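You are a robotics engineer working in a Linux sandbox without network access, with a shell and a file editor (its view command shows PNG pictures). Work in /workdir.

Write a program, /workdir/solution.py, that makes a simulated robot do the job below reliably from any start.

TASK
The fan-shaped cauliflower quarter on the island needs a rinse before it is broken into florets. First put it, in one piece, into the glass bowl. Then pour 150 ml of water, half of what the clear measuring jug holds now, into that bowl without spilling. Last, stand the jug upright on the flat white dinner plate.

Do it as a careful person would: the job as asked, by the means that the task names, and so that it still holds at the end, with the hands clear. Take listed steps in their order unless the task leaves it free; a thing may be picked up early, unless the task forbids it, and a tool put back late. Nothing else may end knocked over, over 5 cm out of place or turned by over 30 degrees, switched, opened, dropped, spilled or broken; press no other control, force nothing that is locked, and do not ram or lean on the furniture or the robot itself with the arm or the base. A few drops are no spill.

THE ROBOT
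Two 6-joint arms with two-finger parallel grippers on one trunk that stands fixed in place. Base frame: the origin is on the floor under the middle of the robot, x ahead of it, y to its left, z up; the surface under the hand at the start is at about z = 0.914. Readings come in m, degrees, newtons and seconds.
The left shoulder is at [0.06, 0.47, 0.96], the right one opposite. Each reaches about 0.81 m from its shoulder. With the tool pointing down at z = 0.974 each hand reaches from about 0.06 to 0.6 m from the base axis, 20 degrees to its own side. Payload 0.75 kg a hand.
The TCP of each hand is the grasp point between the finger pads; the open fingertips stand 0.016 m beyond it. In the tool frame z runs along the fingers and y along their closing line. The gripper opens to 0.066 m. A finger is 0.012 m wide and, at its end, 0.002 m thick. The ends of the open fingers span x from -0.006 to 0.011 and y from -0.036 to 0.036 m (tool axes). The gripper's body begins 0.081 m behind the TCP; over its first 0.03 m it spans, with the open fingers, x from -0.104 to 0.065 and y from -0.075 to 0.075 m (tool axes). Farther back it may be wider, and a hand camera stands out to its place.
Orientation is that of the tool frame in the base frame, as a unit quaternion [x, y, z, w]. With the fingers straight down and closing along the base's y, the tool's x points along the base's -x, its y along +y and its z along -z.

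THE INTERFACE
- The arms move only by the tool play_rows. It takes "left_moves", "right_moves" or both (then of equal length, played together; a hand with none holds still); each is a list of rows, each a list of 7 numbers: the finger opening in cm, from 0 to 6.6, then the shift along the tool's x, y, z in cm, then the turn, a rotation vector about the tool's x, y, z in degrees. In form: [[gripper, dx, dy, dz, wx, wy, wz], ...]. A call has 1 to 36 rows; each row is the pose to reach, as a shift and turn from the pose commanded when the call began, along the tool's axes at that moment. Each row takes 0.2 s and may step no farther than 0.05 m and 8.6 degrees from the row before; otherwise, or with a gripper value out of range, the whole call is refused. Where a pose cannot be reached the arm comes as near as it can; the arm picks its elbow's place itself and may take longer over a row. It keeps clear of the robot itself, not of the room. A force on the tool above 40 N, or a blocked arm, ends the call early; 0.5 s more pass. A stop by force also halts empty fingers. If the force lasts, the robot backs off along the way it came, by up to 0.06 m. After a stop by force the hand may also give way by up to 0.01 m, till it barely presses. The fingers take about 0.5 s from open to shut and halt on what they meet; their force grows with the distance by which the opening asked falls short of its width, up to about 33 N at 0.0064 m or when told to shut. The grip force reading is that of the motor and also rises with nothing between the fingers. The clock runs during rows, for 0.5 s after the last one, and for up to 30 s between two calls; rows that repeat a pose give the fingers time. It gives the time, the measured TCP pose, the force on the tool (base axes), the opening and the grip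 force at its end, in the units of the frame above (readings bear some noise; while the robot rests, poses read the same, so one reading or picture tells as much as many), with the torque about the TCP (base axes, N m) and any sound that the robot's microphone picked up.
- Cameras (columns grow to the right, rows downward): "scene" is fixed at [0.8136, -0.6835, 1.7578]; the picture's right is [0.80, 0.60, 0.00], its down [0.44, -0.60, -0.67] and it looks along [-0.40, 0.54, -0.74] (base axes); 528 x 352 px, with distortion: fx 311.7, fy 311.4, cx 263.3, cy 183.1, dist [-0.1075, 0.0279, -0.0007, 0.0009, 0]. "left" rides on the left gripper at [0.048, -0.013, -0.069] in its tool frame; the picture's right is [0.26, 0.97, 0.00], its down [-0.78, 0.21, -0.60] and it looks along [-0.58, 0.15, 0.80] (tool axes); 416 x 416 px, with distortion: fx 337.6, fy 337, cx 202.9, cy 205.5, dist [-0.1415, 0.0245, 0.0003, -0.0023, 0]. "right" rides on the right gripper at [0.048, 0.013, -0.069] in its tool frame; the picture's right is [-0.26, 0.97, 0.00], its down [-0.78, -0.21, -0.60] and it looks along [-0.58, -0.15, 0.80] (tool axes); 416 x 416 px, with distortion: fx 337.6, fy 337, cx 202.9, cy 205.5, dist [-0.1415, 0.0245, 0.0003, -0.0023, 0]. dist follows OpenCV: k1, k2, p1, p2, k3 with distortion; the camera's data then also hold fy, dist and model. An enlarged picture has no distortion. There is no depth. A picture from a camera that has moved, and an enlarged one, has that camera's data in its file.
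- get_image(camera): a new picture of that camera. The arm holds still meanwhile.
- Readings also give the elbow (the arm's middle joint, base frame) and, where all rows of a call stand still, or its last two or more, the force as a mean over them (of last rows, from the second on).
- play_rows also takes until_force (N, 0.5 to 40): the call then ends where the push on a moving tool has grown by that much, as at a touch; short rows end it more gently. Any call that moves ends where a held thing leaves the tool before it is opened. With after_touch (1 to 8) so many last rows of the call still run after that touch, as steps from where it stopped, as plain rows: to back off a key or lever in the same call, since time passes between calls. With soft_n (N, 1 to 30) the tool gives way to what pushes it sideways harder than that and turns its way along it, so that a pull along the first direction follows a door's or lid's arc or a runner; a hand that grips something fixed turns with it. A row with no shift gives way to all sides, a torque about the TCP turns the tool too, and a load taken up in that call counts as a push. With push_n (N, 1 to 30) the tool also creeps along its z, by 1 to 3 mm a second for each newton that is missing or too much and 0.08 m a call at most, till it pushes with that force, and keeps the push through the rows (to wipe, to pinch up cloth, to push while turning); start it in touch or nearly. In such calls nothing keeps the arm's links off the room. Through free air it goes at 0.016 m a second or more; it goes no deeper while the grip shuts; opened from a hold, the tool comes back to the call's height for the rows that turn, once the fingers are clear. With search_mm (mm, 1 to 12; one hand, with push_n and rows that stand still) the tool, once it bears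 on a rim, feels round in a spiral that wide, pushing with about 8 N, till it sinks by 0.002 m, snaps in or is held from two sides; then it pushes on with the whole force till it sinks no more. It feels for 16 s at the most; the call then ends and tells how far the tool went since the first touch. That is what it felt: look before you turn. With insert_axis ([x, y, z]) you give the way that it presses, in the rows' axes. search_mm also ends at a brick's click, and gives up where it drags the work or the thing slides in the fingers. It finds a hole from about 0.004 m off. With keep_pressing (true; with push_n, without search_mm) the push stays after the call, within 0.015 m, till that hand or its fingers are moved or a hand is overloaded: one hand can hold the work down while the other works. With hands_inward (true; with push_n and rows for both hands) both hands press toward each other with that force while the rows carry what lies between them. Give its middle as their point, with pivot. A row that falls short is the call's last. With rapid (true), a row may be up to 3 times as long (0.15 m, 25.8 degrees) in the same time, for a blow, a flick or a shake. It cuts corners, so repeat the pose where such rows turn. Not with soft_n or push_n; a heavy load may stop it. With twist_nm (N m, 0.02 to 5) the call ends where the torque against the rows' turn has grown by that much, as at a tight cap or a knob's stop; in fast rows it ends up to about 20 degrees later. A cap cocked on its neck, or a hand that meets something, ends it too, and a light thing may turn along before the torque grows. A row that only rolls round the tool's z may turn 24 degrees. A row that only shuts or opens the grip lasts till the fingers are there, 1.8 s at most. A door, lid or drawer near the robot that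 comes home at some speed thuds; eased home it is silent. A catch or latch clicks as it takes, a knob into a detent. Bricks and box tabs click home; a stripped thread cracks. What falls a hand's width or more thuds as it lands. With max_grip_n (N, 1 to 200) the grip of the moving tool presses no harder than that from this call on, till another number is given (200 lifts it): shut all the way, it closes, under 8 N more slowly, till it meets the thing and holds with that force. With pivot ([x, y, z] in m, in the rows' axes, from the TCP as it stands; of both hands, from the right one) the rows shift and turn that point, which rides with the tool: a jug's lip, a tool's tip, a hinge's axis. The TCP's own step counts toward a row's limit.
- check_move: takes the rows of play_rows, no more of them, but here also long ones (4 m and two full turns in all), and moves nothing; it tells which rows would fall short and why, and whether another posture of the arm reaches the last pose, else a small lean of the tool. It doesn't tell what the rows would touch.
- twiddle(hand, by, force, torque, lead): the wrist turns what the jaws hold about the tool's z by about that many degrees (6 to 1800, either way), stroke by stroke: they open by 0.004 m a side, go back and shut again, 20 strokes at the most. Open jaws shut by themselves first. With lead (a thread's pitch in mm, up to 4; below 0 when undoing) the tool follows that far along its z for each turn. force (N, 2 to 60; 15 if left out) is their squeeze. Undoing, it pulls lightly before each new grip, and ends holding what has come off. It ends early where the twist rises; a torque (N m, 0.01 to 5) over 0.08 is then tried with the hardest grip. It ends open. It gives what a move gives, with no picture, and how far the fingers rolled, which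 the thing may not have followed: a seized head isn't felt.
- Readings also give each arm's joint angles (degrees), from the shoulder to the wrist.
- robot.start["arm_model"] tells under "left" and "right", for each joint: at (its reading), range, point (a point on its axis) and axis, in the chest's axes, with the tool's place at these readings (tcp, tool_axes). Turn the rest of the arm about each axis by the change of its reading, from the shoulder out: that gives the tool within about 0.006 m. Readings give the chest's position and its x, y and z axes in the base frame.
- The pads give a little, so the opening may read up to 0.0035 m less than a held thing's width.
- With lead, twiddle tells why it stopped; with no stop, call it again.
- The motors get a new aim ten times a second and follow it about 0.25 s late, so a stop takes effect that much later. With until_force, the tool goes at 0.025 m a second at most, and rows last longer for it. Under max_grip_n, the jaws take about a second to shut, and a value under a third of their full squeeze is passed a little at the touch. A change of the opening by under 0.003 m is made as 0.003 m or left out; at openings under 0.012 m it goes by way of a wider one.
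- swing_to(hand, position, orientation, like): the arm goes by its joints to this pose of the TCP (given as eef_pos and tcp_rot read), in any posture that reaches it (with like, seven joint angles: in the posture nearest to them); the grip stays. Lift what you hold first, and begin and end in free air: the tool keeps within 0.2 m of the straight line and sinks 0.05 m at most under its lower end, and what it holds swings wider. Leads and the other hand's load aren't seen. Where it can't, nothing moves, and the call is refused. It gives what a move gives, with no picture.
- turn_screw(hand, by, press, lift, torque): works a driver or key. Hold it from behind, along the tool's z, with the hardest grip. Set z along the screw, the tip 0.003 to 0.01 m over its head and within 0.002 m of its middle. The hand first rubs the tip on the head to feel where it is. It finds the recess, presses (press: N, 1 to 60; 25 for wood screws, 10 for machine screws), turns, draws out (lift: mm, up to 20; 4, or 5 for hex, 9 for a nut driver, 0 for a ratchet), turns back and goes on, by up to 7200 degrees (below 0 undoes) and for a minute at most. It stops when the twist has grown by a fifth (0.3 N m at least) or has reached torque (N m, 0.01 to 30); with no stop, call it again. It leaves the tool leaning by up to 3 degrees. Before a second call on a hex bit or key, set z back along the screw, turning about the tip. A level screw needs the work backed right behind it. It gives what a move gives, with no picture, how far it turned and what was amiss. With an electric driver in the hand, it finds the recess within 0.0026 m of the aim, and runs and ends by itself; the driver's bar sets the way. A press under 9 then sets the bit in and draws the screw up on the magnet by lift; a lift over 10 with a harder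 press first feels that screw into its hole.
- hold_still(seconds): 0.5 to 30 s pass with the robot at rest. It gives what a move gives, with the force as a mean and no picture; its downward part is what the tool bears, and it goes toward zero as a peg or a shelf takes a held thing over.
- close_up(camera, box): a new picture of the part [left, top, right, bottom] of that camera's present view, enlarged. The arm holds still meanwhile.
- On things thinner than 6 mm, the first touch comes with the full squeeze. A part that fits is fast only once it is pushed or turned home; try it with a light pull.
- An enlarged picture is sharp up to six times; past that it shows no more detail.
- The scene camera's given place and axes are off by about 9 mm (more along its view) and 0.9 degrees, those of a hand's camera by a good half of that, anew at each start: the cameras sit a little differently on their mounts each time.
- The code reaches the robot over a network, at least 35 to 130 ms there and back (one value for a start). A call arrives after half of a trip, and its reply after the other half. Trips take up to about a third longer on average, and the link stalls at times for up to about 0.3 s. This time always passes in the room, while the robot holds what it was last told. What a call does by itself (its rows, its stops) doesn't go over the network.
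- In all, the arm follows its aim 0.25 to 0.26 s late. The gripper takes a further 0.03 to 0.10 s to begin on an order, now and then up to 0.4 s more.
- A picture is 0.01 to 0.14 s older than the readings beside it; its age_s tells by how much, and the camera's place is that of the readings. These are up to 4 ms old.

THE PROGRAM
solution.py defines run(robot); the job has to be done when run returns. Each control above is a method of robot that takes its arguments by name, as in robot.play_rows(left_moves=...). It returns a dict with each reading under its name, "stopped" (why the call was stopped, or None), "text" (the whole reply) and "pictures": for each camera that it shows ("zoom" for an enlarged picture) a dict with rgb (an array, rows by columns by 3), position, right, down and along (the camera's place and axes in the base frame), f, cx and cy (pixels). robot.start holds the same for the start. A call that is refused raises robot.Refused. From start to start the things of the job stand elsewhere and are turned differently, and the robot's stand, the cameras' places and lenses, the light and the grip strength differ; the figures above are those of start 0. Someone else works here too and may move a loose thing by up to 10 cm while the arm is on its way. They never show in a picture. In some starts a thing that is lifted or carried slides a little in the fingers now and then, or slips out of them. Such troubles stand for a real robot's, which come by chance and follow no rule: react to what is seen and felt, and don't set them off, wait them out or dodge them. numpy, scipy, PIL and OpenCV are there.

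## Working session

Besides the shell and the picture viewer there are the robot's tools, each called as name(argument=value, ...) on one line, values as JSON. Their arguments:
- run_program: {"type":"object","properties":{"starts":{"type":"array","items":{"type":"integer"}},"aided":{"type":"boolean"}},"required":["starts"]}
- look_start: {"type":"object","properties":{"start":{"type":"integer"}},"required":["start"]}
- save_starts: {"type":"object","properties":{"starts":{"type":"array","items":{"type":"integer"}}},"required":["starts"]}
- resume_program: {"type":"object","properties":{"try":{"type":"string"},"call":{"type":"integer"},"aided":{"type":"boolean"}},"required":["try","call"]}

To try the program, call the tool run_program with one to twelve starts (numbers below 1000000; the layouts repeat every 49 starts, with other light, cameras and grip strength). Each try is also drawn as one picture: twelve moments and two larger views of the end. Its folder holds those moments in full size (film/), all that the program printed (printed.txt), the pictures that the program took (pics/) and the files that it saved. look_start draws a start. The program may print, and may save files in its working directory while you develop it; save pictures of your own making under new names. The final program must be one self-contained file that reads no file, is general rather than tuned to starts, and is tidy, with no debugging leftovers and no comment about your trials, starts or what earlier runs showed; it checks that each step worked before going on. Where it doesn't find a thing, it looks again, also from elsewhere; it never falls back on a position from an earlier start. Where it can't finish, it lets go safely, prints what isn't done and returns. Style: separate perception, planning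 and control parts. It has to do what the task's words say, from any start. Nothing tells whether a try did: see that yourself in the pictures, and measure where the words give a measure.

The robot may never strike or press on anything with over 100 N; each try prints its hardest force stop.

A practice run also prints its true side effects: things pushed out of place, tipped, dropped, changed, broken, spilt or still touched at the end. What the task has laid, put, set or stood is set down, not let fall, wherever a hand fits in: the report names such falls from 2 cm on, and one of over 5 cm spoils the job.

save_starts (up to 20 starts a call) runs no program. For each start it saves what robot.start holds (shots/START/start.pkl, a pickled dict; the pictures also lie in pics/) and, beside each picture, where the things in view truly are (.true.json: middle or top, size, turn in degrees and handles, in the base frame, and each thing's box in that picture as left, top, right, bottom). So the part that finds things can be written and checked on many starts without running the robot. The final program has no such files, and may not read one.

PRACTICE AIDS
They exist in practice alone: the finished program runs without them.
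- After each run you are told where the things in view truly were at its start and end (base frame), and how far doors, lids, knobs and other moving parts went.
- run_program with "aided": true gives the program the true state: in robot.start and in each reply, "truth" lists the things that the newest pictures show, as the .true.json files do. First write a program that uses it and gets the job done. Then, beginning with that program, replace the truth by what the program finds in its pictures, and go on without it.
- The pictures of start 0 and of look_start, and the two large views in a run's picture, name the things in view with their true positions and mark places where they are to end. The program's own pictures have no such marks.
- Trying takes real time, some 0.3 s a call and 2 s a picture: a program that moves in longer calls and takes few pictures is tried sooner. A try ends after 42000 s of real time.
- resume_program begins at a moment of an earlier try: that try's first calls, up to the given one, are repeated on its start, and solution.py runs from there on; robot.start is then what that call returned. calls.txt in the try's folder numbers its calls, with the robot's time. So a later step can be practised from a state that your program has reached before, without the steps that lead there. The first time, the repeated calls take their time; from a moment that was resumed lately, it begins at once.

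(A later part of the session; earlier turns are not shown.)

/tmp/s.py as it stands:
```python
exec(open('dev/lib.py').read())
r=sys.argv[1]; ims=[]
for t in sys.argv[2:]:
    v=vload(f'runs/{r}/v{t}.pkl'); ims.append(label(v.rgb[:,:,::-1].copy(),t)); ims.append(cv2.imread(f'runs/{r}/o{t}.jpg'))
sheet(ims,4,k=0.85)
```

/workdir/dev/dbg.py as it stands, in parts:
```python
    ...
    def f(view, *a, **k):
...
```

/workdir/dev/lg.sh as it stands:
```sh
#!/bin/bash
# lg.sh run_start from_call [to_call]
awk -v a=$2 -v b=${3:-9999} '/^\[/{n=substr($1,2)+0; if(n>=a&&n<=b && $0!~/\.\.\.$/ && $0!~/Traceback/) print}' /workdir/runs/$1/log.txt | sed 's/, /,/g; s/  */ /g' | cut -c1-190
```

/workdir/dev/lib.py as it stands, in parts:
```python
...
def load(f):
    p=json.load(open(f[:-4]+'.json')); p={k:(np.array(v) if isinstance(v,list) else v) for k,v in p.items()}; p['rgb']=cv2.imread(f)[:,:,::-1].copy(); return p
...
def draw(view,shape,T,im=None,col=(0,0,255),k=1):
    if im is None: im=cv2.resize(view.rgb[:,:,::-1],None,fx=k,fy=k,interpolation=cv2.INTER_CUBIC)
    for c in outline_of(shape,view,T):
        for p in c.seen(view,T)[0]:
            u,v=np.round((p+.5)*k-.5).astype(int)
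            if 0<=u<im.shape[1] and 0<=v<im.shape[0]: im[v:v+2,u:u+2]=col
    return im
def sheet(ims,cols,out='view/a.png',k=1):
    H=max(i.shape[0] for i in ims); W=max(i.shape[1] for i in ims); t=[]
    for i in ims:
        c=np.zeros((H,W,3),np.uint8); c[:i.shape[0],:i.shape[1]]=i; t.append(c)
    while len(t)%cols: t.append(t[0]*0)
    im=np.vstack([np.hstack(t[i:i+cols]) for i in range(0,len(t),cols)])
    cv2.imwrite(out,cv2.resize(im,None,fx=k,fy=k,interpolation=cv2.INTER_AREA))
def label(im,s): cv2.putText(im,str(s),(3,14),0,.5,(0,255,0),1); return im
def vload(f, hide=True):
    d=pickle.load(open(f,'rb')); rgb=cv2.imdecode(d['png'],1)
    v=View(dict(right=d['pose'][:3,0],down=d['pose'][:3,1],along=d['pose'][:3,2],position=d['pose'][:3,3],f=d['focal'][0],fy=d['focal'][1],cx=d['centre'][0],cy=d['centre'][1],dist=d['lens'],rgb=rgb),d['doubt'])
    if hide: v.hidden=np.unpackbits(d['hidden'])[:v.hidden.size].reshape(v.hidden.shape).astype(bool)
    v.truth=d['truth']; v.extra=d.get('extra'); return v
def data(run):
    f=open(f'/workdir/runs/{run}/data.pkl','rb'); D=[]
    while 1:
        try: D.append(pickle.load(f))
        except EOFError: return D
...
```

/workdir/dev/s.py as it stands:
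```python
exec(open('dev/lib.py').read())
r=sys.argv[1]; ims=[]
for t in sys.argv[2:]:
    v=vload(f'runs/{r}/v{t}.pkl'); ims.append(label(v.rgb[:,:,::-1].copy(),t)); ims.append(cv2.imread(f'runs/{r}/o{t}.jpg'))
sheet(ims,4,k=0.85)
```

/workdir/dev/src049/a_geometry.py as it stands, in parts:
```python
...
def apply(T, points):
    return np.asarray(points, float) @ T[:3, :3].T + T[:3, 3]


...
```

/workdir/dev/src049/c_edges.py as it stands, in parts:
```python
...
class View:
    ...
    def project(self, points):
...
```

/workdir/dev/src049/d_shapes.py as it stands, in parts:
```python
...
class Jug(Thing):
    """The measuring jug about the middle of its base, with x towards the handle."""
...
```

View /workdir/view/a.png

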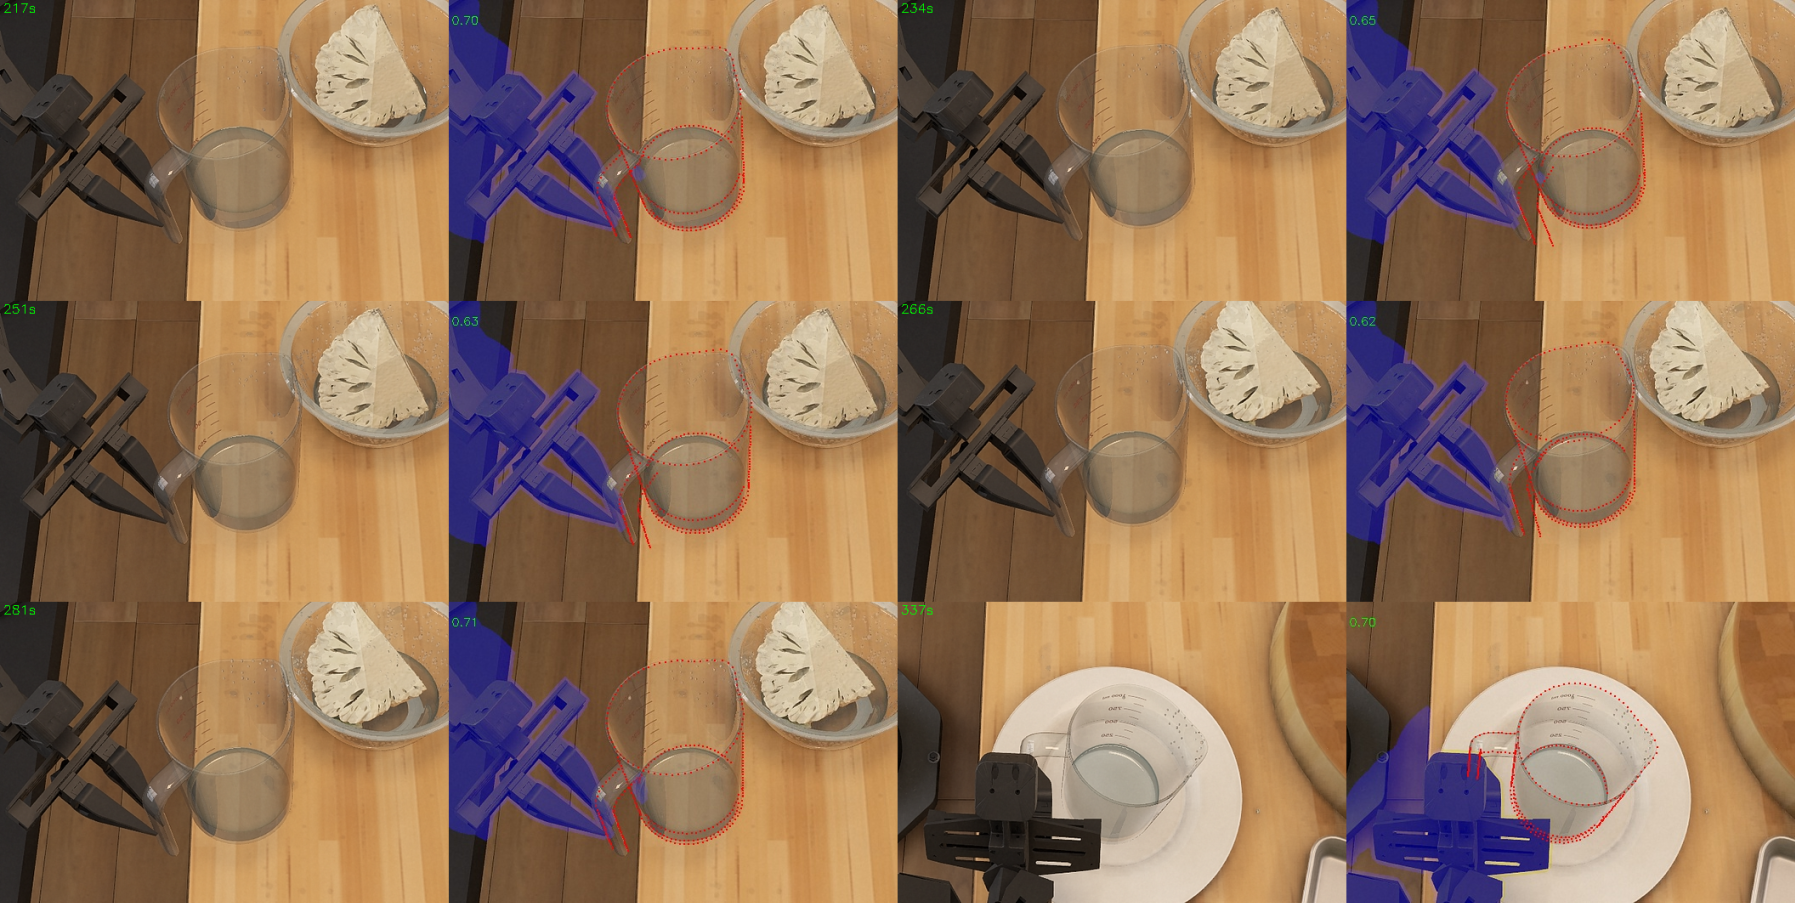

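```bash
cd /workdir; cat > /tmp/s2.py <<'E'
exec(open('dev/lib.py').read())
ims=[]
for a in sys.argv[1:]:
    r,t=a.split(':'); v=vload(f'runs/{r}/v{t}.pkl'); f=pickle.load(open(sorted(glob.glob(f'runs/{r}/f{t}_*.pkl'))[-1],'rb'))
    T=f[2][1]
    if f[0]=='held': v.pose=f[3]
    k=4; c=v.project(apply(T,Z*0.015)); x0,y0=(c-(85,75)).astype(int)
    raw=cv2.resize(v.rgb[:,:,::-1],None,fx=k,fy=k,interpolation=cv2.INTER_CUBIC); ov=draw(v,Jug.outline,T,k=k)
    for im in (raw,ov): ims.append(label(im[y0*k:(y0+150)*k,x0*k:(x0+170)*k].copy(),a))
sheet(ims,4,k=0.7)
E
cp /tmp/s2.py dev/s2.py; python3 dev/s2.py 049_start86:217s 049_start86:234s 049_start86:266s 049_start86:281s 049_start86:337s 049_start86:351s
```

```text
(no output)
```

View /workdir/view/a.png

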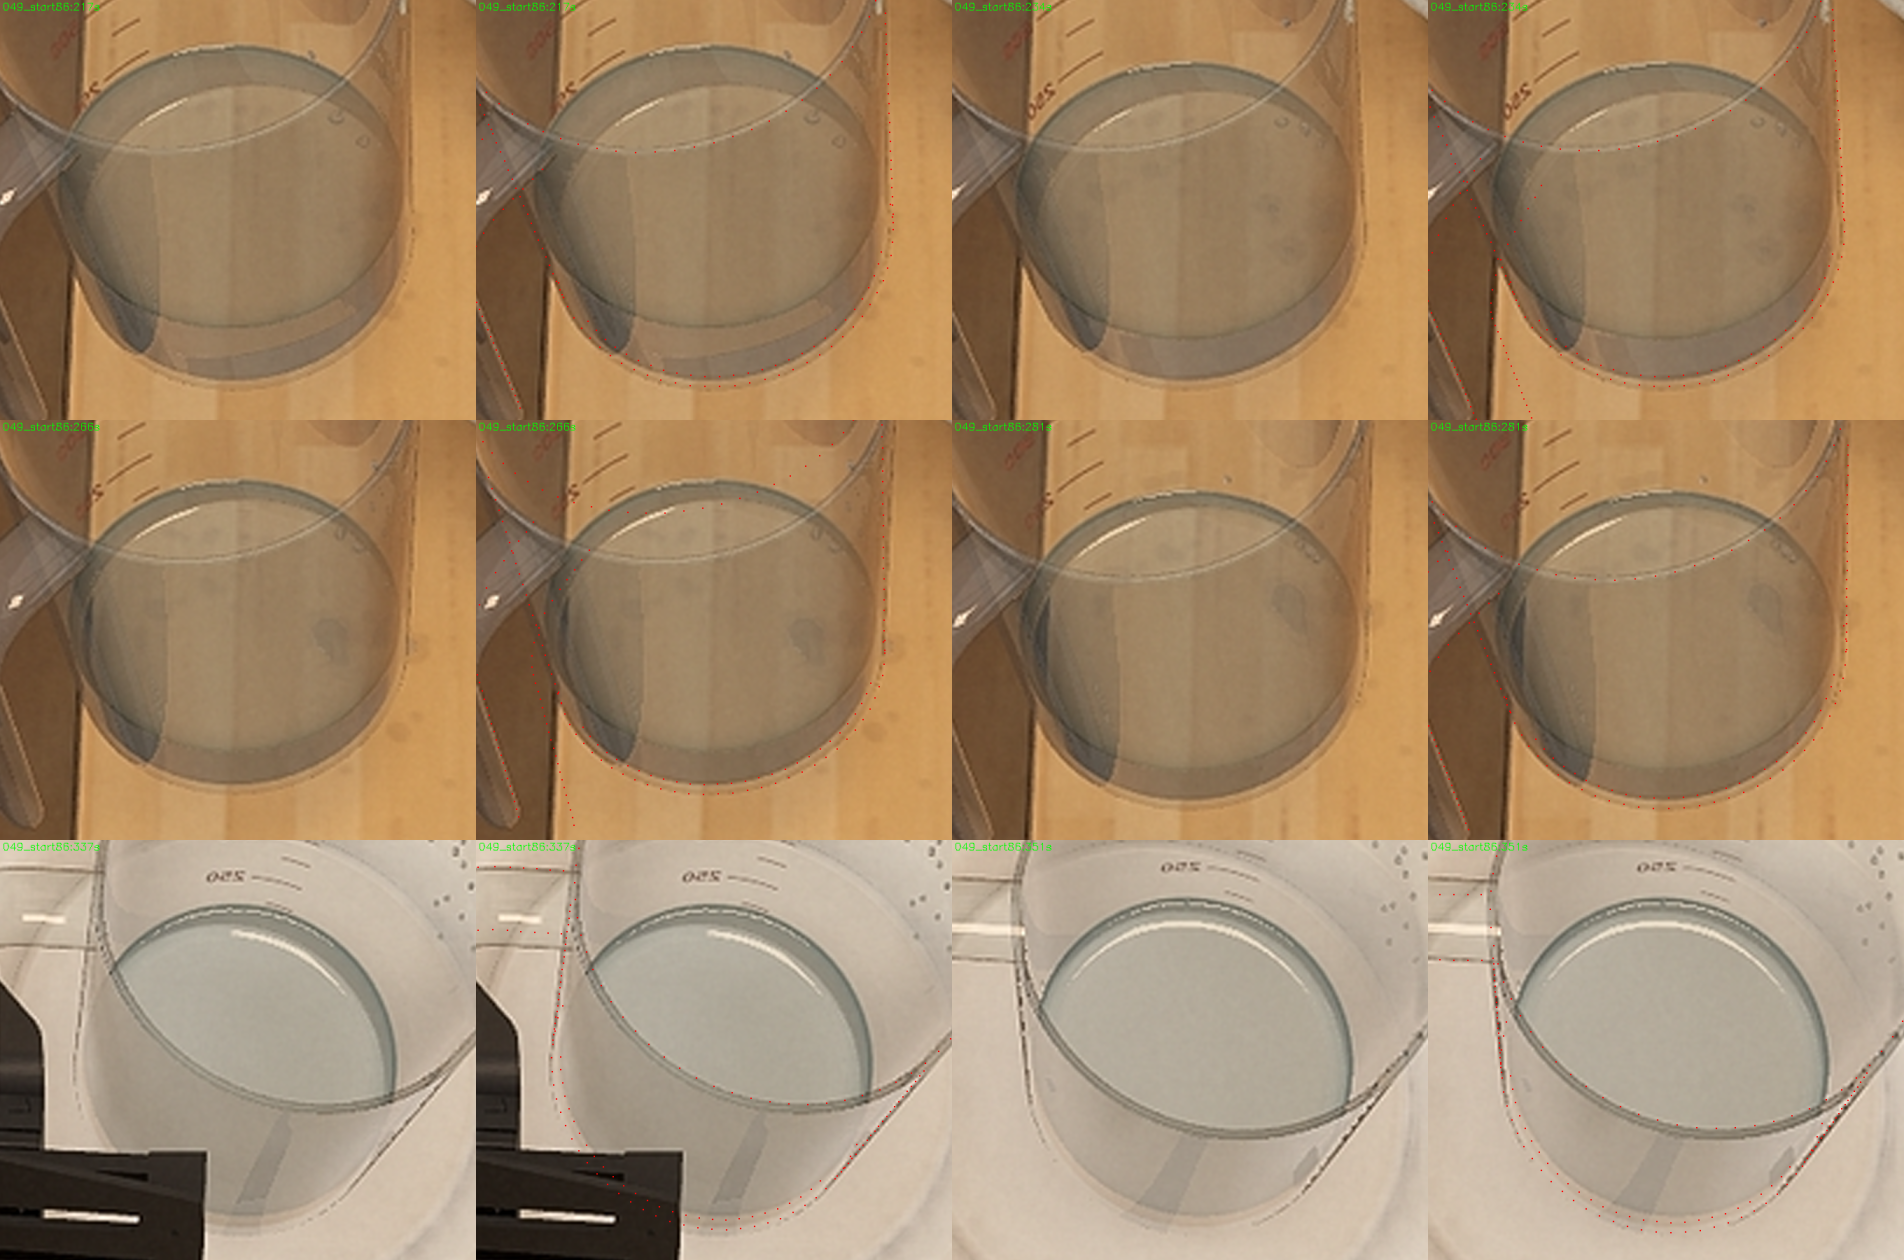

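```bash
cd /workdir; dev/lg.sh 049_start78 85 175 | grep -v " fit " | cut -c1-170; echo; dev/lg.sh 049_start82 85 172 | grep -v " fit " | cut -c1-170; cat dev/d.py
```

```text
[86] width 0.0 at [193,-127,979] None
[86] take SETBACK the fingers missed the handle
[86] step SETBACK the fingers missed the handle
[91] let_go ok t=134 None
[93] recover ok t=136 True None
[93] done ok t=136 False None
[97] water 301 goal 146
[98] water 302 goal 149
[98] plan right handle 165 [0.194,0.141,0.966] yaw 165 tilt 0.0 h 0.07
[102] plan right handle None [0.312,-0.123,0.914] yaw 180 tilt 0.0 h 0.07
[106] close_in ok t=150 w=0.0659 g=0.1 err=[0,-1,0] F=15 q=[27.0,-40.0,158.0,71.0,49.0,-102.0] None
[110] width 0.0 at [183,-165,987] None
[110] take SETBACK the fingers missed the handle
[110] step SETBACK the fingers missed the handle
[115] let_go ok t=167 None
[117] recover ok t=169 True None
[117] done ok t=169 False None
[121] water 302 goal 151
[122] water 302 goal 152
[122] plan right handle 165 [0.207,0.146,0.966] yaw 165 tilt 0.0 h 0.07
[126] plan right handle None [0.313,-0.117,0.914] yaw 180 tilt 0.0 h 0.07
[130] close_in ok t=183 w=0.0659 g=0.1 err=[1,-1,-1] F=7 q=[98.0,6.0,117.0,-66.0,71.0,116.0] None
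[135] width 0.0097 at [249,-84,992] None
[138] width 0.0086 at [256,-82,993] None
[142] width 0.0097 at [243,-87,994] None
[142] take ok t=204 w=0.0097 g=33.0 err=[0,0,1] F=13 q=[88.0,5.0,117.0,-72.0,61.0,110.0] None
[146] lift ok t=210 w=0.0101 g=33.2 err=[0,0,0] F=2 q=[88.0,1.0,109.0,-66.0,68.0,95.0] None
[147] plan right handle 165 [0.196,0.146,0.966] yaw 165 tilt 0.0 h 0.07
[151] carry ok t=221 w=0.0082 g=33.1 err=[0,-1,0] F=26 q=[93.0,26.0,76.0,-49.0,28.0,51.0] None
[155] level 155s 0.74 0.96 300 ml
[159] level 159s 0.72 0.97 303 ml
[159] water 301 goal 151
[159] REL 0.72 slid 27 chg [2.7,-4.5,-1.8] shift [1,-28] w 0.0082
[159] step SETBACK the jug has slid in the fingers and needs a new hold
[160] STOP stopped in row 8 (right hand): the held thing left the tool; the commanded pose is now the measured one
[164] let_go ok t=238 None
[166] recover ok t=240 True None
[166] done ok t=240 False None

[87] width 0.0045 at [349,17,1046] None
[87] take ok t=132 w=0.0045 g=14.0 err=[1,2,-2] F=6 q=[66.0,13.0,87.0,-33.0,48.0,49.0] None
[87] plan left rim None [0.381,0.064,0.914] yaw -109 tilt 0.0 h 0.0
[93] let_go ok t=154 None
[93] turn ok t=154 None
[93] step ok t=154 None
[93] done ok t=154 False None
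[97] water 293 goal 143
[98] water 293 goal 143
[98] plan left handle 240 [0.372,0.089,0.966] yaw -120 tilt 0.0 h 0.07
[102] plan left handle 240 [0.369,0.079,0.966] yaw -120 tilt 0.0 h 0.07
[107] close_in ok t=170 w=0.0661 g=0.1 err=[-2,-1,-2] F=9 q=[84.0,29.0,83.0,-64.0,70.0,101.0] None
[111] width 0.009 at [371,-22,990] None
[114] width 0.0098 at [357,-20,990] None
[114] take ok t=183 w=0.0098 g=23.8 err=[-2,0,1] F=21 q=[75.0,31.0,78.0,-66.0,64.0,97.0] None
[118] lift ok t=190 w=0.0112 g=23.2 err=[0,-1,1] F=17 q=[76.0,30.0,67.0,-62.0,71.0,82.0] None
[119] plan left handle 240 [0.369,0.083,0.966] yaw -120 tilt 0.0 h 0.07
[123] carry ok t=197 w=0.0112 g=23.3 err=[-1,0,0] F=21 q=[78.0,17.0,91.0,-66.0,57.0,88.0] None
[127] level 127s 0.69 0.82 308 ml
[131] level 131s 0.68 0.82 309 ml
[131] water 308 goal 143
[131] REL 0.68 slid -5 chg [-2.2,-5.9,0.4] shift [-2,5] w 0.0112
[131] left 308 goal 143 next 65.7
[137] still None
[139] tilt ok t=222 w=0.0101 g=22.9 err=[-1,1,-1] F=18 q=[79.0,18.0,91.0,-68.0,60.0,86.0] None
[143] level 143s 0.71 0.85 282 ml
[147] level 147s 0.72 0.85 282 ml
[147] water 282 goal 143
[147] REL 0.72 slid -4 chg [-2.1,1.6,7.8] shift [-7,5] w 0.0101
[147] left 282 goal 143 next 71.9
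[154] still None
[156] tilt ok t=252 w=0.009 g=22.9 err=[0,-2,2] F=3 q=[80.0,17.0,92.0,-69.0,61.0,86.0] None
[160] level 160s 0.72 0.80 168 ml
[164] level 164s 0.73 0.80 170 ml
[164] water 169 goal 143
[164] REL 0.72 slid -0 chg [-2.7,-0.2,4.7] shift [-8,2] w 0.009
[164] left 169 goal 143 next 73.1
[169] STOP stopped in row 7 (left hand): the held thing left the tool; the commanded pose is now the measured one
[169] tilt SETBACK stopped in row 7 (left hand): the held thing left the tool; the commanded pose is now the measured one
[169] step SETBACK stopped in row 7 (left hand): the held thing left the tool; the commanded pose is now the measured one
exec(open('dev/lib.py').read())
def show(run,a,b,name='jug'):
    print('==',run)
    for d in data(run):
        if a<=d['n']<=b:
            t=next((t for t in d['truth'] or [] if name in t['name']),None)
            tm=d['text'].split('time')[1][:9] if 'time' in d['text'] else ''
            print(d['n'],d['side'][0],tm.split('\n')[0],'w',d['w'],'g',d['g'],'tcp',d['pose'][:3,3].round(3).tolist(),'err',((d['pose']-d['goal'])[:3,3]*1000).round().astype(int).tolist(),t and (t['centre'],t['yaw'],t['tilt'],t['foot_top_z'][0]),'STOP' if d['stop'] else '')
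if __name__=='__main__':
    for x in sys.argv[1:]:
        r,a,b,*n=x.split(':'); show(r,int(a),int(b),*n)
```

```bash
cd /workdir; python3 dev/d.py 049_start78:130:162 049_start82:107:170; dev/lg.sh 049_start78 60 135 | cut -c1-170 | grep -v " > "; python3 dev/s.py 049_start82 131s 147s 164s; cp view/a.png view/b.png; ls runs/049_start78/o*.jpg | sed 's/.*\/o//' | tr '\n' ' '
```

```text
== 049_start78
131 r : 185.3 w 0.0331 g 0.0 tcp [0.211, -0.094, 0.991] err [0, 1, -2] None 
132 r : 186.3 w 0.0331 g 0.1 tcp [0.211, -0.094, 0.992] err [0, 0, 0] None 
133 r : 187.6 w 0.0331 g 0.1 tcp [0.211, -0.094, 0.992] err [0, 0, 0] None 
134 r : 189.4 w 0.0331 g 0.1 tcp [0.248, -0.085, 0.992] err [-1, 0, -1] None 
135 r : 191.8 w 0.0097 g 32.9 tcp [0.249, -0.084, 0.992] err [1, 1, -1] None 
136 r : 193.7 w 0.0175 g 0.0 tcp [0.249, -0.084, 0.992] err [1, 1, -1] None 
137 r : 194.7 w 0.0175 g 0.0 tcp [0.255, -0.083, 0.992] err [1, 0, -1] None 
138 r : 197.1 w 0.0086 g 33.2 tcp [0.256, -0.082, 0.993] err [2, 1, 0] None 
139 r : 198.6 w 0.0183 g 0.1 tcp [0.256, -0.082, 0.994] err [2, 1, 1] None 
140 r : 199.8 w 0.0183 g 0.0 tcp [0.243, -0.089, 0.992] err [1, -2, -1] None 
141 r : 200.8 w 0.0183 g 0.1 tcp [0.243, -0.088, 0.993] err [0, -1, 0] None 
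142 r : 203.7 w 0.0097 g 33.0 tcp [0.243, -0.087, 0.994] err [0, 0, 1] None 
143 r : 206.5 w 0.0101 g 32.8 tcp [0.241, -0.086, 1.065] err [-1, -1, 5] None 
144 r : 207.5 w 0.0101 g 33.2 tcp [0.242, -0.086, 1.062] err [-1, 0, 3] None 
145 r : 208.6 w 0.0101 g 33.6 tcp [0.242, -0.084, 1.06] err [0, 1, 0] None 
146 r : 209.6 w 0.0101 g 33.2 tcp [0.242, -0.086, 1.059] err [0, 0, 0] None 
148 r : 211.9 w 0.0101 g 32.7 tcp [0.242, -0.086, 1.058] err [0, -1, -2] None 
149 r : 218.8 w 0.0086 g 32.8 tcp [0.101, 0.169, 1.05] err [0, 0, 3] None 
150 r : 219.8 w 0.0082 g 32.5 tcp [0.099, 0.17, 1.046] err [-2, 1, 0] None 
151 r : 220.8 w 0.0082 g 33.1 tcp [0.101, 0.168, 1.046] err [0, -1, 0] None 
160 r : 229.4 w 0.0 g 25.4 tcp [0.103, 0.169, 1.08] err [-140, 255, 61] None STOP
161 r : 231.2 w 0.0331 g 0.1 tcp [0.101, 0.168, 1.079] err [-2, 0, -1] None 
162 r : 233.7 w 0.0331 g 0.1 tcp [0.074, 0.098, 1.095] err [0, -2, 15] None 
== 049_start82
108 l : 172.3 w 0.0328 g 0.2 tcp [0.33, -0.018, 0.991] err [-1, 1, 1] None 
109 l : 173.5 w 0.0328 g 0.0 tcp [0.33, -0.018, 0.991] err [-1, 0, 1] None 
110 l : 175.3 w 0.0328 g 0.1 tcp [0.37, -0.023, 0.991] err [1, -1, 1] None 
111 l : 177.7 w 0.009 g 23.0 tcp [0.371, -0.022, 0.99] err [2, -1, 1] None 
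112 l : 179.1 w 0.0179 g 0.0 tcp [0.371, -0.023, 0.99] err [2, -1, 1] None 
113 l : 180.3 w 0.0179 g 0.1 tcp [0.358, -0.021, 0.99] err [-1, 0, 1] None 
114 l : 182.6 w 0.0098 g 23.8 tcp [0.357, -0.02, 0.99] err [-2, 0, 1] None 
115 l : 187.2 w 0.0112 g 23.0 tcp [0.356, -0.019, 1.068] err [-2, 3, 11] None 
116 l : 188.2 w 0.0112 g 23.6 tcp [0.358, -0.021, 1.065] err [-1, 1, 9] None 
117 l : 189.2 w 0.0112 g 23.4 tcp [0.358, -0.022, 1.055] err [-1, -1, -1] None 
118 l : 190.3 w 0.0112 g 23.2 tcp [0.359, -0.023, 1.057] err [0, -1, 1] None 
120 l : 192.4 w 0.0112 g 22.8 tcp [0.359, -0.023, 1.057] err [0, -1, 0] None 
121 l : 194.8 w 0.0112 g 23.1 tcp [0.32, -0.001, 1.038] err [1, -1, -5] None 
122 l : 195.8 w 0.0112 g 23.3 tcp [0.319, -0.002, 1.039] err [1, -1, -4] None 
123 l : 196.8 w 0.0112 g 23.3 tcp [0.318, 0.0, 1.044] err [-1, 0, 0] None 
132 l : 203.7 w 0.0112 g 23.4 tcp [0.316, 0.006, 1.042] err [0, 1, 4] None 
133 l : 206.9 w 0.0112 g 23.1 tcp [0.371, 0.096, 1.163] err [2, 1, -6] None 
134 l : 207.9 w 0.0112 g 22.9 tcp [0.37, 0.095, 1.171] err [1, 0, 2] None 
135 l : 208.9 w 0.0112 g 23.2 tcp [0.368, 0.096, 1.169] err [0, 1, 0] None 
136 l : 212.2 w 0.0101 g 23.3 tcp [0.388, 0.129, 1.198] err [-1, -1, -1] None 
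138 l : 221.2 w 0.0101 g 23.0 tcp [0.315, 0.002, 1.045] err [-1, -2, 7] None 
139 l : 222.2 w 0.0101 g 22.9 tcp [0.316, 0.005, 1.037] err [-1, 1, -1] None 
148 l : 232.2 w 0.0101 g 23.0 tcp [0.31, 0.012, 1.046] err [0, 3, 6] None 
149 l : 235.3 w 0.0101 g 22.7 tcp [0.36, 0.1, 1.17] err [-2, 0, 0] None 
150 l : 236.3 w 0.0101 g 22.5 tcp [0.362, 0.101, 1.168] err [0, 0, -2] None 
151 l : 237.3 w 0.0101 g 23.4 tcp [0.362, 0.102, 1.165] err [0, 2, -5] None 
152 l : 238.3 w 0.0101 g 22.8 tcp [0.362, 0.101, 1.17] err [1, 0, 0] None 
153 l : 241.7 w 0.0098 g 23.6 tcp [0.39, 0.148, 1.217] err [1, 0, 3] None 
155 l : 251.1 w 0.009 g 23.2 tcp [0.308, 0.007, 1.04] err [-1, -2, 1] None 
156 l : 252.1 w 0.009 g 22.9 tcp [0.309, 0.007, 1.042] err [0, -2, 2] None 
165 l : 261.4 w 0.009 g 23.2 tcp [0.298, 0.009, 1.05] err [-2, -2, 7] None 
166 l : 264.6 w 0.009 g 22.9 tcp [0.355, 0.104, 1.175] err [1, 0, 3] None 
167 l : 265.6 w 0.009 g 23.2 tcp [0.355, 0.105, 1.174] err [1, 1, 3] None 
168 l : 266.6 w 0.009 g 22.8 tcp [0.354, 0.104, 1.171] err [0, 0, -1] None 
169 l : 268.8 w 0.0 g 18.2 tcp [0.372, 0.143, 1.205] err [-11, -13, -12] None STOP
170 l : 270.6 w 0.033 g 0.0 tcp [0.372, 0.143, 1.205] err [0, 0, 0] None 
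[62] lower ok t=90 w=0.0308 g=9.3 err=[0,0,1] F=11 q=[35.0,2.0,98.0,26.0,52.0,29.0] None
[66] move_into_bowl ok t=97 None
[66] step ok t=97 None
[67] fit 067s Bowl 0.64 [0.407,0.114,0.935] yaw -1 tilt 1.1 d [-5,0,19] [-1.0,-0.6,-0.6]
[68] pale 0.97
[68] done ok t=97 True None
[68] done ok t=97 False None
[69] fit 069s Bowl 0.64 [0.407,0.114,0.936] yaw -1 tilt 1.1 d [0,0,22] [-1.0,-0.6,-0.5]
[70] fit 070s Plate 0.83 [0.352,-0.37,0.943] yaw -1 tilt 1.0 d [0,0,29] [-0.9,-0.5,-0.7]
[71] fit 071s Jug 0.62 [0.271,-0.141,0.934] yaw 170 tilt 1.0 d [0,-1,20] [-1.0,-0.3,67.1]
[72] fit 072s Jug 0.62 [0.271,-0.141,0.934] yaw 170 tilt 1.1 d [0,0,20] [-0.8,-0.7,0.3]
[72] water 296 goal 146
[73] fit 073s Jug 0.63 [0.271,-0.141,0.934] yaw 171 tilt 1.1 d [0,-1,20] [-0.8,-0.7,0.7]
[73] water 293 goal 144
[73] plan left handle 165 [0.202,0.169,0.966] yaw 165 tilt 0.0 h 0.07
[76] fit 076l Jug 0.48 [0.269,-0.144,0.919] yaw 170 tilt 1.3 d [-2,-4,5] [-1.1,-0.6,-0.2]
[77] fit 077s Jug 0.24 [0.275,-0.157,0.917] yaw -172 tilt 0.1 d [4,-16,3] [0.0,-0.1,18.4]
[77] plan left handle 165 [0.202,0.169,0.966] yaw 165 tilt 0.0 h 0.07
[80] fit 080l Jug 0.43 [0.292,-0.143,0.918] yaw 171 tilt 3.8 d [24,0,1] [-2.6,-0.3,1.7]
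[80] close_in ok t=114 w=0.0659 g=0.1 err=[2,1,0] F=16 q=[69.0,11.0,112.0,93.0,22.0,-108.0] None
[86] width 0.0 at [193,-127,979] None
[86] take SETBACK the fingers missed the handle
[86] step SETBACK the fingers missed the handle
[91] let_go ok t=134 None
[93] recover ok t=136 True None
[93] done ok t=136 False None
[94] fit 094s Bowl 0.64 [0.407,0.114,0.935] yaw -1 tilt 1.2 d [0,0,21] [-1.0,-0.6,-0.5]
[95] fit 095s Plate 0.82 [0.352,-0.37,0.944] yaw -1 tilt 1.0 d [0,0,30] [-0.9,-0.5,-0.6]
[96] fit 096s Jug 0.57 [0.276,-0.184,0.931] yaw 175 tilt 0.9 d [9,-43,17] [-0.5,-0.7,5.5]
[97] fit 097s Jug 0.56 [0.275,-0.183,0.932] yaw -162 tilt 0.9 d [-1,1,18] [-0.7,-0.4,23.1]
[97] water 301 goal 146
[98] fit 098s Jug 0.56 [0.275,-0.183,0.931] yaw -160 tilt 0.8 d [0,0,17] [-0.6,-0.4,24.7]
[98] water 302 goal 149
[98] plan right handle 165 [0.194,0.141,0.966] yaw 165 tilt 0.0 h 0.07
[101] fit 101r Jug 0.54 [0.282,-0.178,0.91] yaw 179 tilt 1.9 d [6,5,-4] [-1.8,-0.6,3.9]
[102] fit 102s Jug 0.55 [0.276,-0.184,0.931] yaw -161 tilt 0.8 d [0,0,17] [-0.6,-0.5,23.7]
[102] plan right handle None [0.312,-0.123,0.914] yaw 180 tilt 0.0 h 0.07
[106] fit 106r Jug 0.44 [0.276,-0.171,0.917] yaw 178 tilt 2.1 d [-13,3,4] [0.9,-1.3,-1.0]
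[106] close_in ok t=150 w=0.0659 g=0.1 err=[0,-1,0] F=15 q=[27.0,-40.0,158.0,71.0,49.0,-102.0] None
[110] width 0.0 at [183,-165,987] None
[110] take SETBACK the fingers missed the handle
[110] step SETBACK the fingers missed the handle
[115] let_go ok t=167 None
[117] recover ok t=169 True None
[117] done ok t=169 False None
[118] fit 118s Bowl 0.64 [0.419,0.119,0.935] yaw -1 tilt 1.2 d [0,0,21] [-1.0,-0.6,-0.5]
[119] fit 119s Plate 0.82 [0.364,-0.365,0.944] yaw -1 tilt 1.0 d [0,0,30] [-0.9,-0.5,-0.6]
[120] fit 120s Jug 0.61 [0.287,-0.176,0.935] yaw 109 tilt 0.7 d [-1,3,21] [-0.2,-0.8,-66.3]
[121] fit 121s Jug 0.61 [0.287,-0.177,0.933] yaw 109 tilt 0.7 d [0,-1,19] [-0.6,-0.5,0.1]
[121] water 302 goal 151
[122] fit 122s Jug 0.61 [0.287,-0.177,0.933] yaw 109 tilt 0.7 d [0,-1,19] [-0.5,-0.5,0.1]
[122] water 302 goal 152
[122] plan right handle 165 [0.207,0.146,0.966] yaw 165 tilt 0.0 h 0.07
[125] fit 125r Jug 0.61 [0.288,-0.179,0.918] yaw 108 tilt 1.8 d [2,-3,4] [-1.8,-0.2,-0.9]
[126] fit 126s Jug 0.60 [0.287,-0.177,0.933] yaw 109 tilt 0.8 d [0,-1,19] [-0.5,-0.5,0.1]
[126] plan right handle None [0.313,-0.117,0.914] yaw 180 tilt 0.0 h 0.07
[130] fit 130r Jug 0.62 [0.281,-0.175,0.926] yaw 111 tilt 1.7 d [-6,-2,7] [0.3,-0.6,2.6]
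[130] close_in ok t=183 w=0.0659 g=0.1 err=[1,-1,-1] F=7 q=[98.0,6.0,117.0,-66.0,71.0,116.0] None
[135] width 0.0097 at [249,-84,992] None
002s.jpg 004s.jpg 006s.jpg 008s.jpg 009s.jpg 010s.jpg 012s.jpg 015l.jpg 016s.jpg 018l.jpg 020l.jpg 022l.jpg 030s.jpg 032s.jpg 035l.jpg 036s.jpg 038l.jpg 040l.jpg 047s.jpg 052s.jpg 057l.jpg 067s.jpg 069s.jpg 070s.jpg 071s.jpg 072s.jpg 073s.jpg 076l.jpg 077s.jpg 080l.jpg 094s.jpg 095s.jpg 096s.jpg 097s.jpg 098s.jpg 101r.jpg 102s.jpg 106r.jpg 118s.jpg 119s.jpg 120s.jpg 121s.jpg 122s.jpg 125r.jpg 126s.jpg 130r.jpg 147s.jpg 153s.jpg 154s.jpg 155s.jpg 157s.jpg 158s.jpg 159s.jpg 167s.jpg 168s.jpg 169s.jpg 171s.jpg 172s.jpg 173s.jpg 176s.jpg 178s.jpg 179s.jpg 180s.jpg 181r.jpg 183r.jpg 184r.jpg 185r.jpg 189s.jpg 191s.jpg 192s.jpg 193s.jpg 194l.jpg 196l.jpg 197l.jpg 198l.jpg 200s.jpg 201s.jpg 204s.jpg 205s.jpg 206s.jpg 208s.jpg 209s.jpg 210s.jpg 213s.jpg 215s.jpg 216s.jpg 217s.jpg 218l.jpg 220l.jpg 221l.jpg 222l.jpg 226s.jpg 228s.jpg 229s.jpg 230s.jpg 231r.jpg 233r.jpg 234r.jpg 235r.jpg 237s.jpg 238s.jpg 241s.jpg 242s.jpg 243s.jpg 245s.jpg 246s.jpg 247s.jpg 250s.jpg 252s.jpg 253s.jpg 254s.jpg 255l.jpg 260s.jpg 262s.jpg 263s.jpg 264s.jpg 265r.jpg 267r.jpg 268r.jpg 270s.jpg 271s.jpg 274s.jpg 275s.jpg 276s.jpg 278s.jpg 279s.jpg 280s.jpg 283s.jpg 285s.jpg 286s.jpg 287s.jpg 288l.jpg 290l.jpg 291l.jpg 292l.jpg 296s.jpg 298s.jpg 299s.jpg 300s.jpg 301r.jpg 303r.jpg 304r.jpg 306s.jpg 307s.jpg 310s.jpg 311s.jpg 312s.jpg 314s.jpg 315s.jpg 316s.jpg 319s.jpg 321s.jpg 322s.jpg 323s.jpg 324l.jpg 326l.jpg 327l.jpg 328l.jpg 332s.jpg 334s.jpg 335s.jpg 336s.jpg 337r.jpg 339r.jpg 340r.jpg 341r.jpg 343s.jpg 344s.jpg 347s.jpg 348s.jpg 349s.jpg 351s.jpg 352s.jpg 353s.jpg 356s.jpg 358s.jpg 359s.jpg 360s.jpg 361l.jpg 366s.jpg 368s.jpg 369s.jpg 370s.jpg 371r.jpg 373r.jpg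 374r.jpg 375r.jpg 377s.jpg 378s.jpg 381s.jpg 382s.jpg 383s.jpg 385s.jpg 386s.jpg 387s.jpg 390s.jpg 392s.jpg 393s.jpg 394s.jpg 395l.jpg 397l.jpg 398l.jpg 399l.jpg 401s.jpg 402s.jpg 405s.jpg 406s.jpg 407s.jpg 409s.jpg 410s.jpg 411s.jpg 414s.jpg 416s.jpg 417s.jpg 418s.jpg 419l.jpg 421l.jpg 425s.jpg 427s.jpg 428s.jpg 429s.jpg 430r.jpg 432r.jpg 434s.jpg 435s.jpg 438s.jpg 440s.jpg 441s.jpg 442s.jpg 445s.jpg 447s.jpg 448s.jpg 449s.jpg 450l.jpg 452l.jpg 453l.jpg 454l.jpg 456s.jpg 
```

View /workdir/view/b.png

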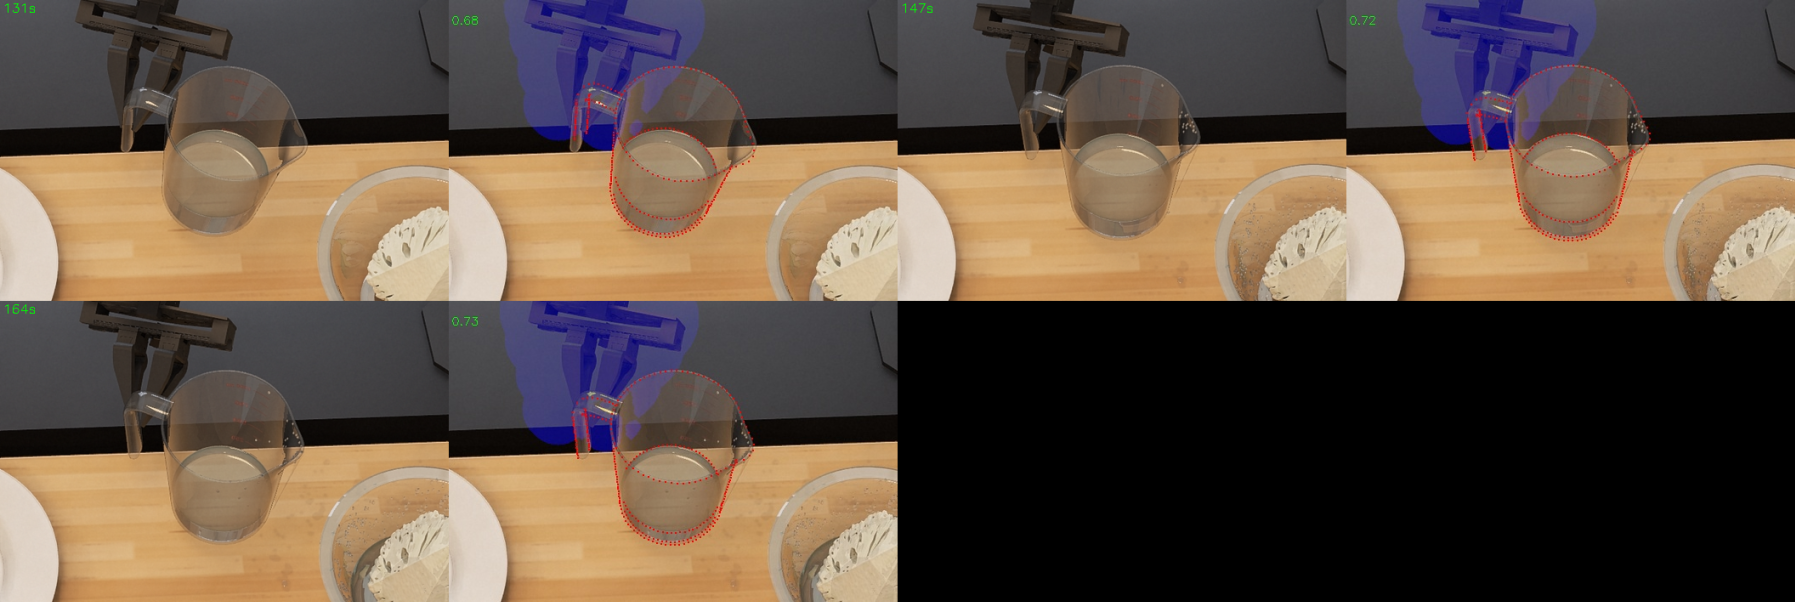

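```bash
cd /workdir; cat > dev/s3.py <<'E'
exec(open('dev/lib.py').read())
ims=[]
for a in sys.argv[1:]:
    r,t=a.split(':'); v=vload(f'runs/{r}/v{t}.pkl'); f=pickle.load(open(sorted(glob.glob(f'runs/{r}/f{t}_*.pkl'))[-1],'rb'))
    T=f[2][1]
    if f[0]=='held': v.pose=f[3]
    k=4; c=v.project(apply(T,(.096,0,.085))); x0,y0=np.maximum((c-(70,80)).astype(int),0)
    raw=cv2.resize(v.rgb[:,:,::-1],None,fx=k,fy=k,interpolation=cv2.INTER_CUBIC); raw=(255*(raw/255)**.6).astype(np.uint8)
    ims.append(label(raw[y0*k:(y0+160)*k,x0*k:(x0+140)*k].copy(),a))
sheet(ims,4,k=0.8)
E
python3 dev/s3.py 049_start82:131s 049_start82:147s 049_start82:164s 049_start78:159s 049_start86:185s 049_start86:217s 049_start86:251s 049_start86:281s
cat > dev/w.py <<'E'
exec(open('dev/lib.py').read())
for r in sorted(glob.glob('runs/04[89]_*')+glob.glob('runs/05*_*')):
    if len(sys.argv)>1 and not any(a in r for a in sys.argv[1:]): continue
    D=data(r[5:]); out=[]; cur=None; prev=None
    for d in D:
        if d['held'] and d['w']<.02:
            if cur is None: cur=[f"{d['side'][0]} g{d['g']:.0f} [{prev['w']*1000:.1f}]"]; out.append(cur); last=None
            if d['w']!=last: cur.append(f"{d['w']*1000:.1f}"); last=d['w']
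            side=d['side']
        elif cur is not None and d['side']==side: cur=None
        prev=d
    print(r[5:],' | '.join(' '.join(c) for c in out))
E
python3 dev/w.py
```

```text
048_start61 r g26 [10.0] 9.8 10.0 9.6 | r g26 [9.6] 9.8 10.0 9.6 | r g26 [9.6] 9.6 9.8 10.0 9.8 9.6
048_start62 l g24 [9.9] 9.9 10.1 9.9 9.7 | r g25 [9.9] 9.7
048_start64 r g27 [10.1] 11.2 9.4 | l g27 [9.7] 9.7 10.1 9.7 9.4 8.6 8.3 | r g27 [9.7] 9.4 9.7 9.4
048_start65 r g33 [9.5] 9.5 | l g33 [9.9] 9.5 9.9 9.5 | r g34 [9.9] 9.5
048_start66 r g33 [10.0] 9.6 | l g33 [10.0] 9.6 | r g33 [9.6] 9.6 | l g33 [10.0] 9.6 | r g34 [9.6] 9.6
048_start67 r g26 [9.8] 9.9 9.8 | l g26 [10.1] 9.9 9.7 9.5 9.4 | r g26 [9.8] 9.7
048_start68 l g24 [9.8] 10.4 10.6 9.9 9.8 9.6 9.8 9.6 9.4 9.6 9.8 | r g24 [9.9] 9.6 9.8
048_start70 r g21 [9.9] 10.1 10.8 | l g21 [10.1] 10.3 10.6 10.1 9.9 10.1 9.9 9.7 9.9 | r g21 [9.9] 9.7 9.4 9.7
048_start71 r g26 [10.0] 9.7 | l g26 [10.0] 9.7 10.0 9.7 9.5 9.7 9.5 9.7 | r g26 [9.7] 9.7
048_start75 l g33 [9.9] 9.6 9.7 9.6 9.5 | r g33 [9.6] 9.5
048_start76 r g34 [9.6] 9.6 | l g33 [9.9] 9.6 9.9 9.6 9.4 9.6 9.4 9.6 | r g33 [9.6] 9.6 0.0
048_start77 r g24 [9.7] 9.7 10.0 10.3 9.7 | r g24 [10.5] 10.0 | r g24 [10.0] 10.0 | r g24 [10.0] 10.0 10.3 11.1 9.7 | r g24 [10.5] 10.5 9.7 | r g24 [9.7] 10.0 11.1 9.7 10.0 9.7 9.5 9.7 10.0 9.7
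049_start78 r g33 [9.7] 10.1 8.6 8.2 0.0
049_start79 r g20 [10.2] 10.9 10.2 | l g20 [10.6] 10.6 10.9 11.2 9.9 10.2 10.6 10.9 10.6 9.9 9.6 9.9 9.6 9.9 9.6 | r g20 [9.9] 9.6
049_start80 r g33 [9.9] 9.7 | l g33 [9.7] 9.7 9.5 | r g33 [9.7] 9.5 9.7
049_start82 l g23 [9.8] 11.2 10.1 9.8 9.0 0.0
049_start83 r g25 [9.7] 9.7 10.4 10.5 | l g25 [9.9] 9.9 9.7 9.5 9.7 9.5 9.7 9.5 | r g25 [9.7] 9.5 9.7
049_start84 r g26 [9.9] 9.9 | l g26 [9.9] 10.3 9.9 | l g26 [9.9] 9.7 9.4 9.7 | r g26 [9.9] 9.7
049_start85 l g30 [9.9] 10.4 9.9 9.7 9.5 | r g30 [9.9] 9.5
049_start86 r g22 [9.9] 9.9 10.2 | l g22 [9.6] 10.5 10.9 11.8 11.2 10.2 10.5 9.9 10.2 9.9 9.6 9.9 9.6 9.3 | r g22 [9.6] 9.9 9.6
049_start87 l g22 [10.0] 10.5 10.7 10.5 9.7 10.0 10.3 10.0 9.7 | r g22 [9.7] 9.7
049_start88 l g23 [9.9] 9.9 9.7 | r g24 [9.7] 9.7
049_start89 r g20 [10.1] 11.0 11.2 11.4 9.9 | l g20 [9.9] 11.4 11.5 11.7 11.8 11.0 9.9 10.2 9.8 | r g20 [9.8] 9.6
049_start91 r g33 [9.8] 9.5 | l g33 [9.8] 9.8 9.5 | r g34 [9.5] 9.5
```

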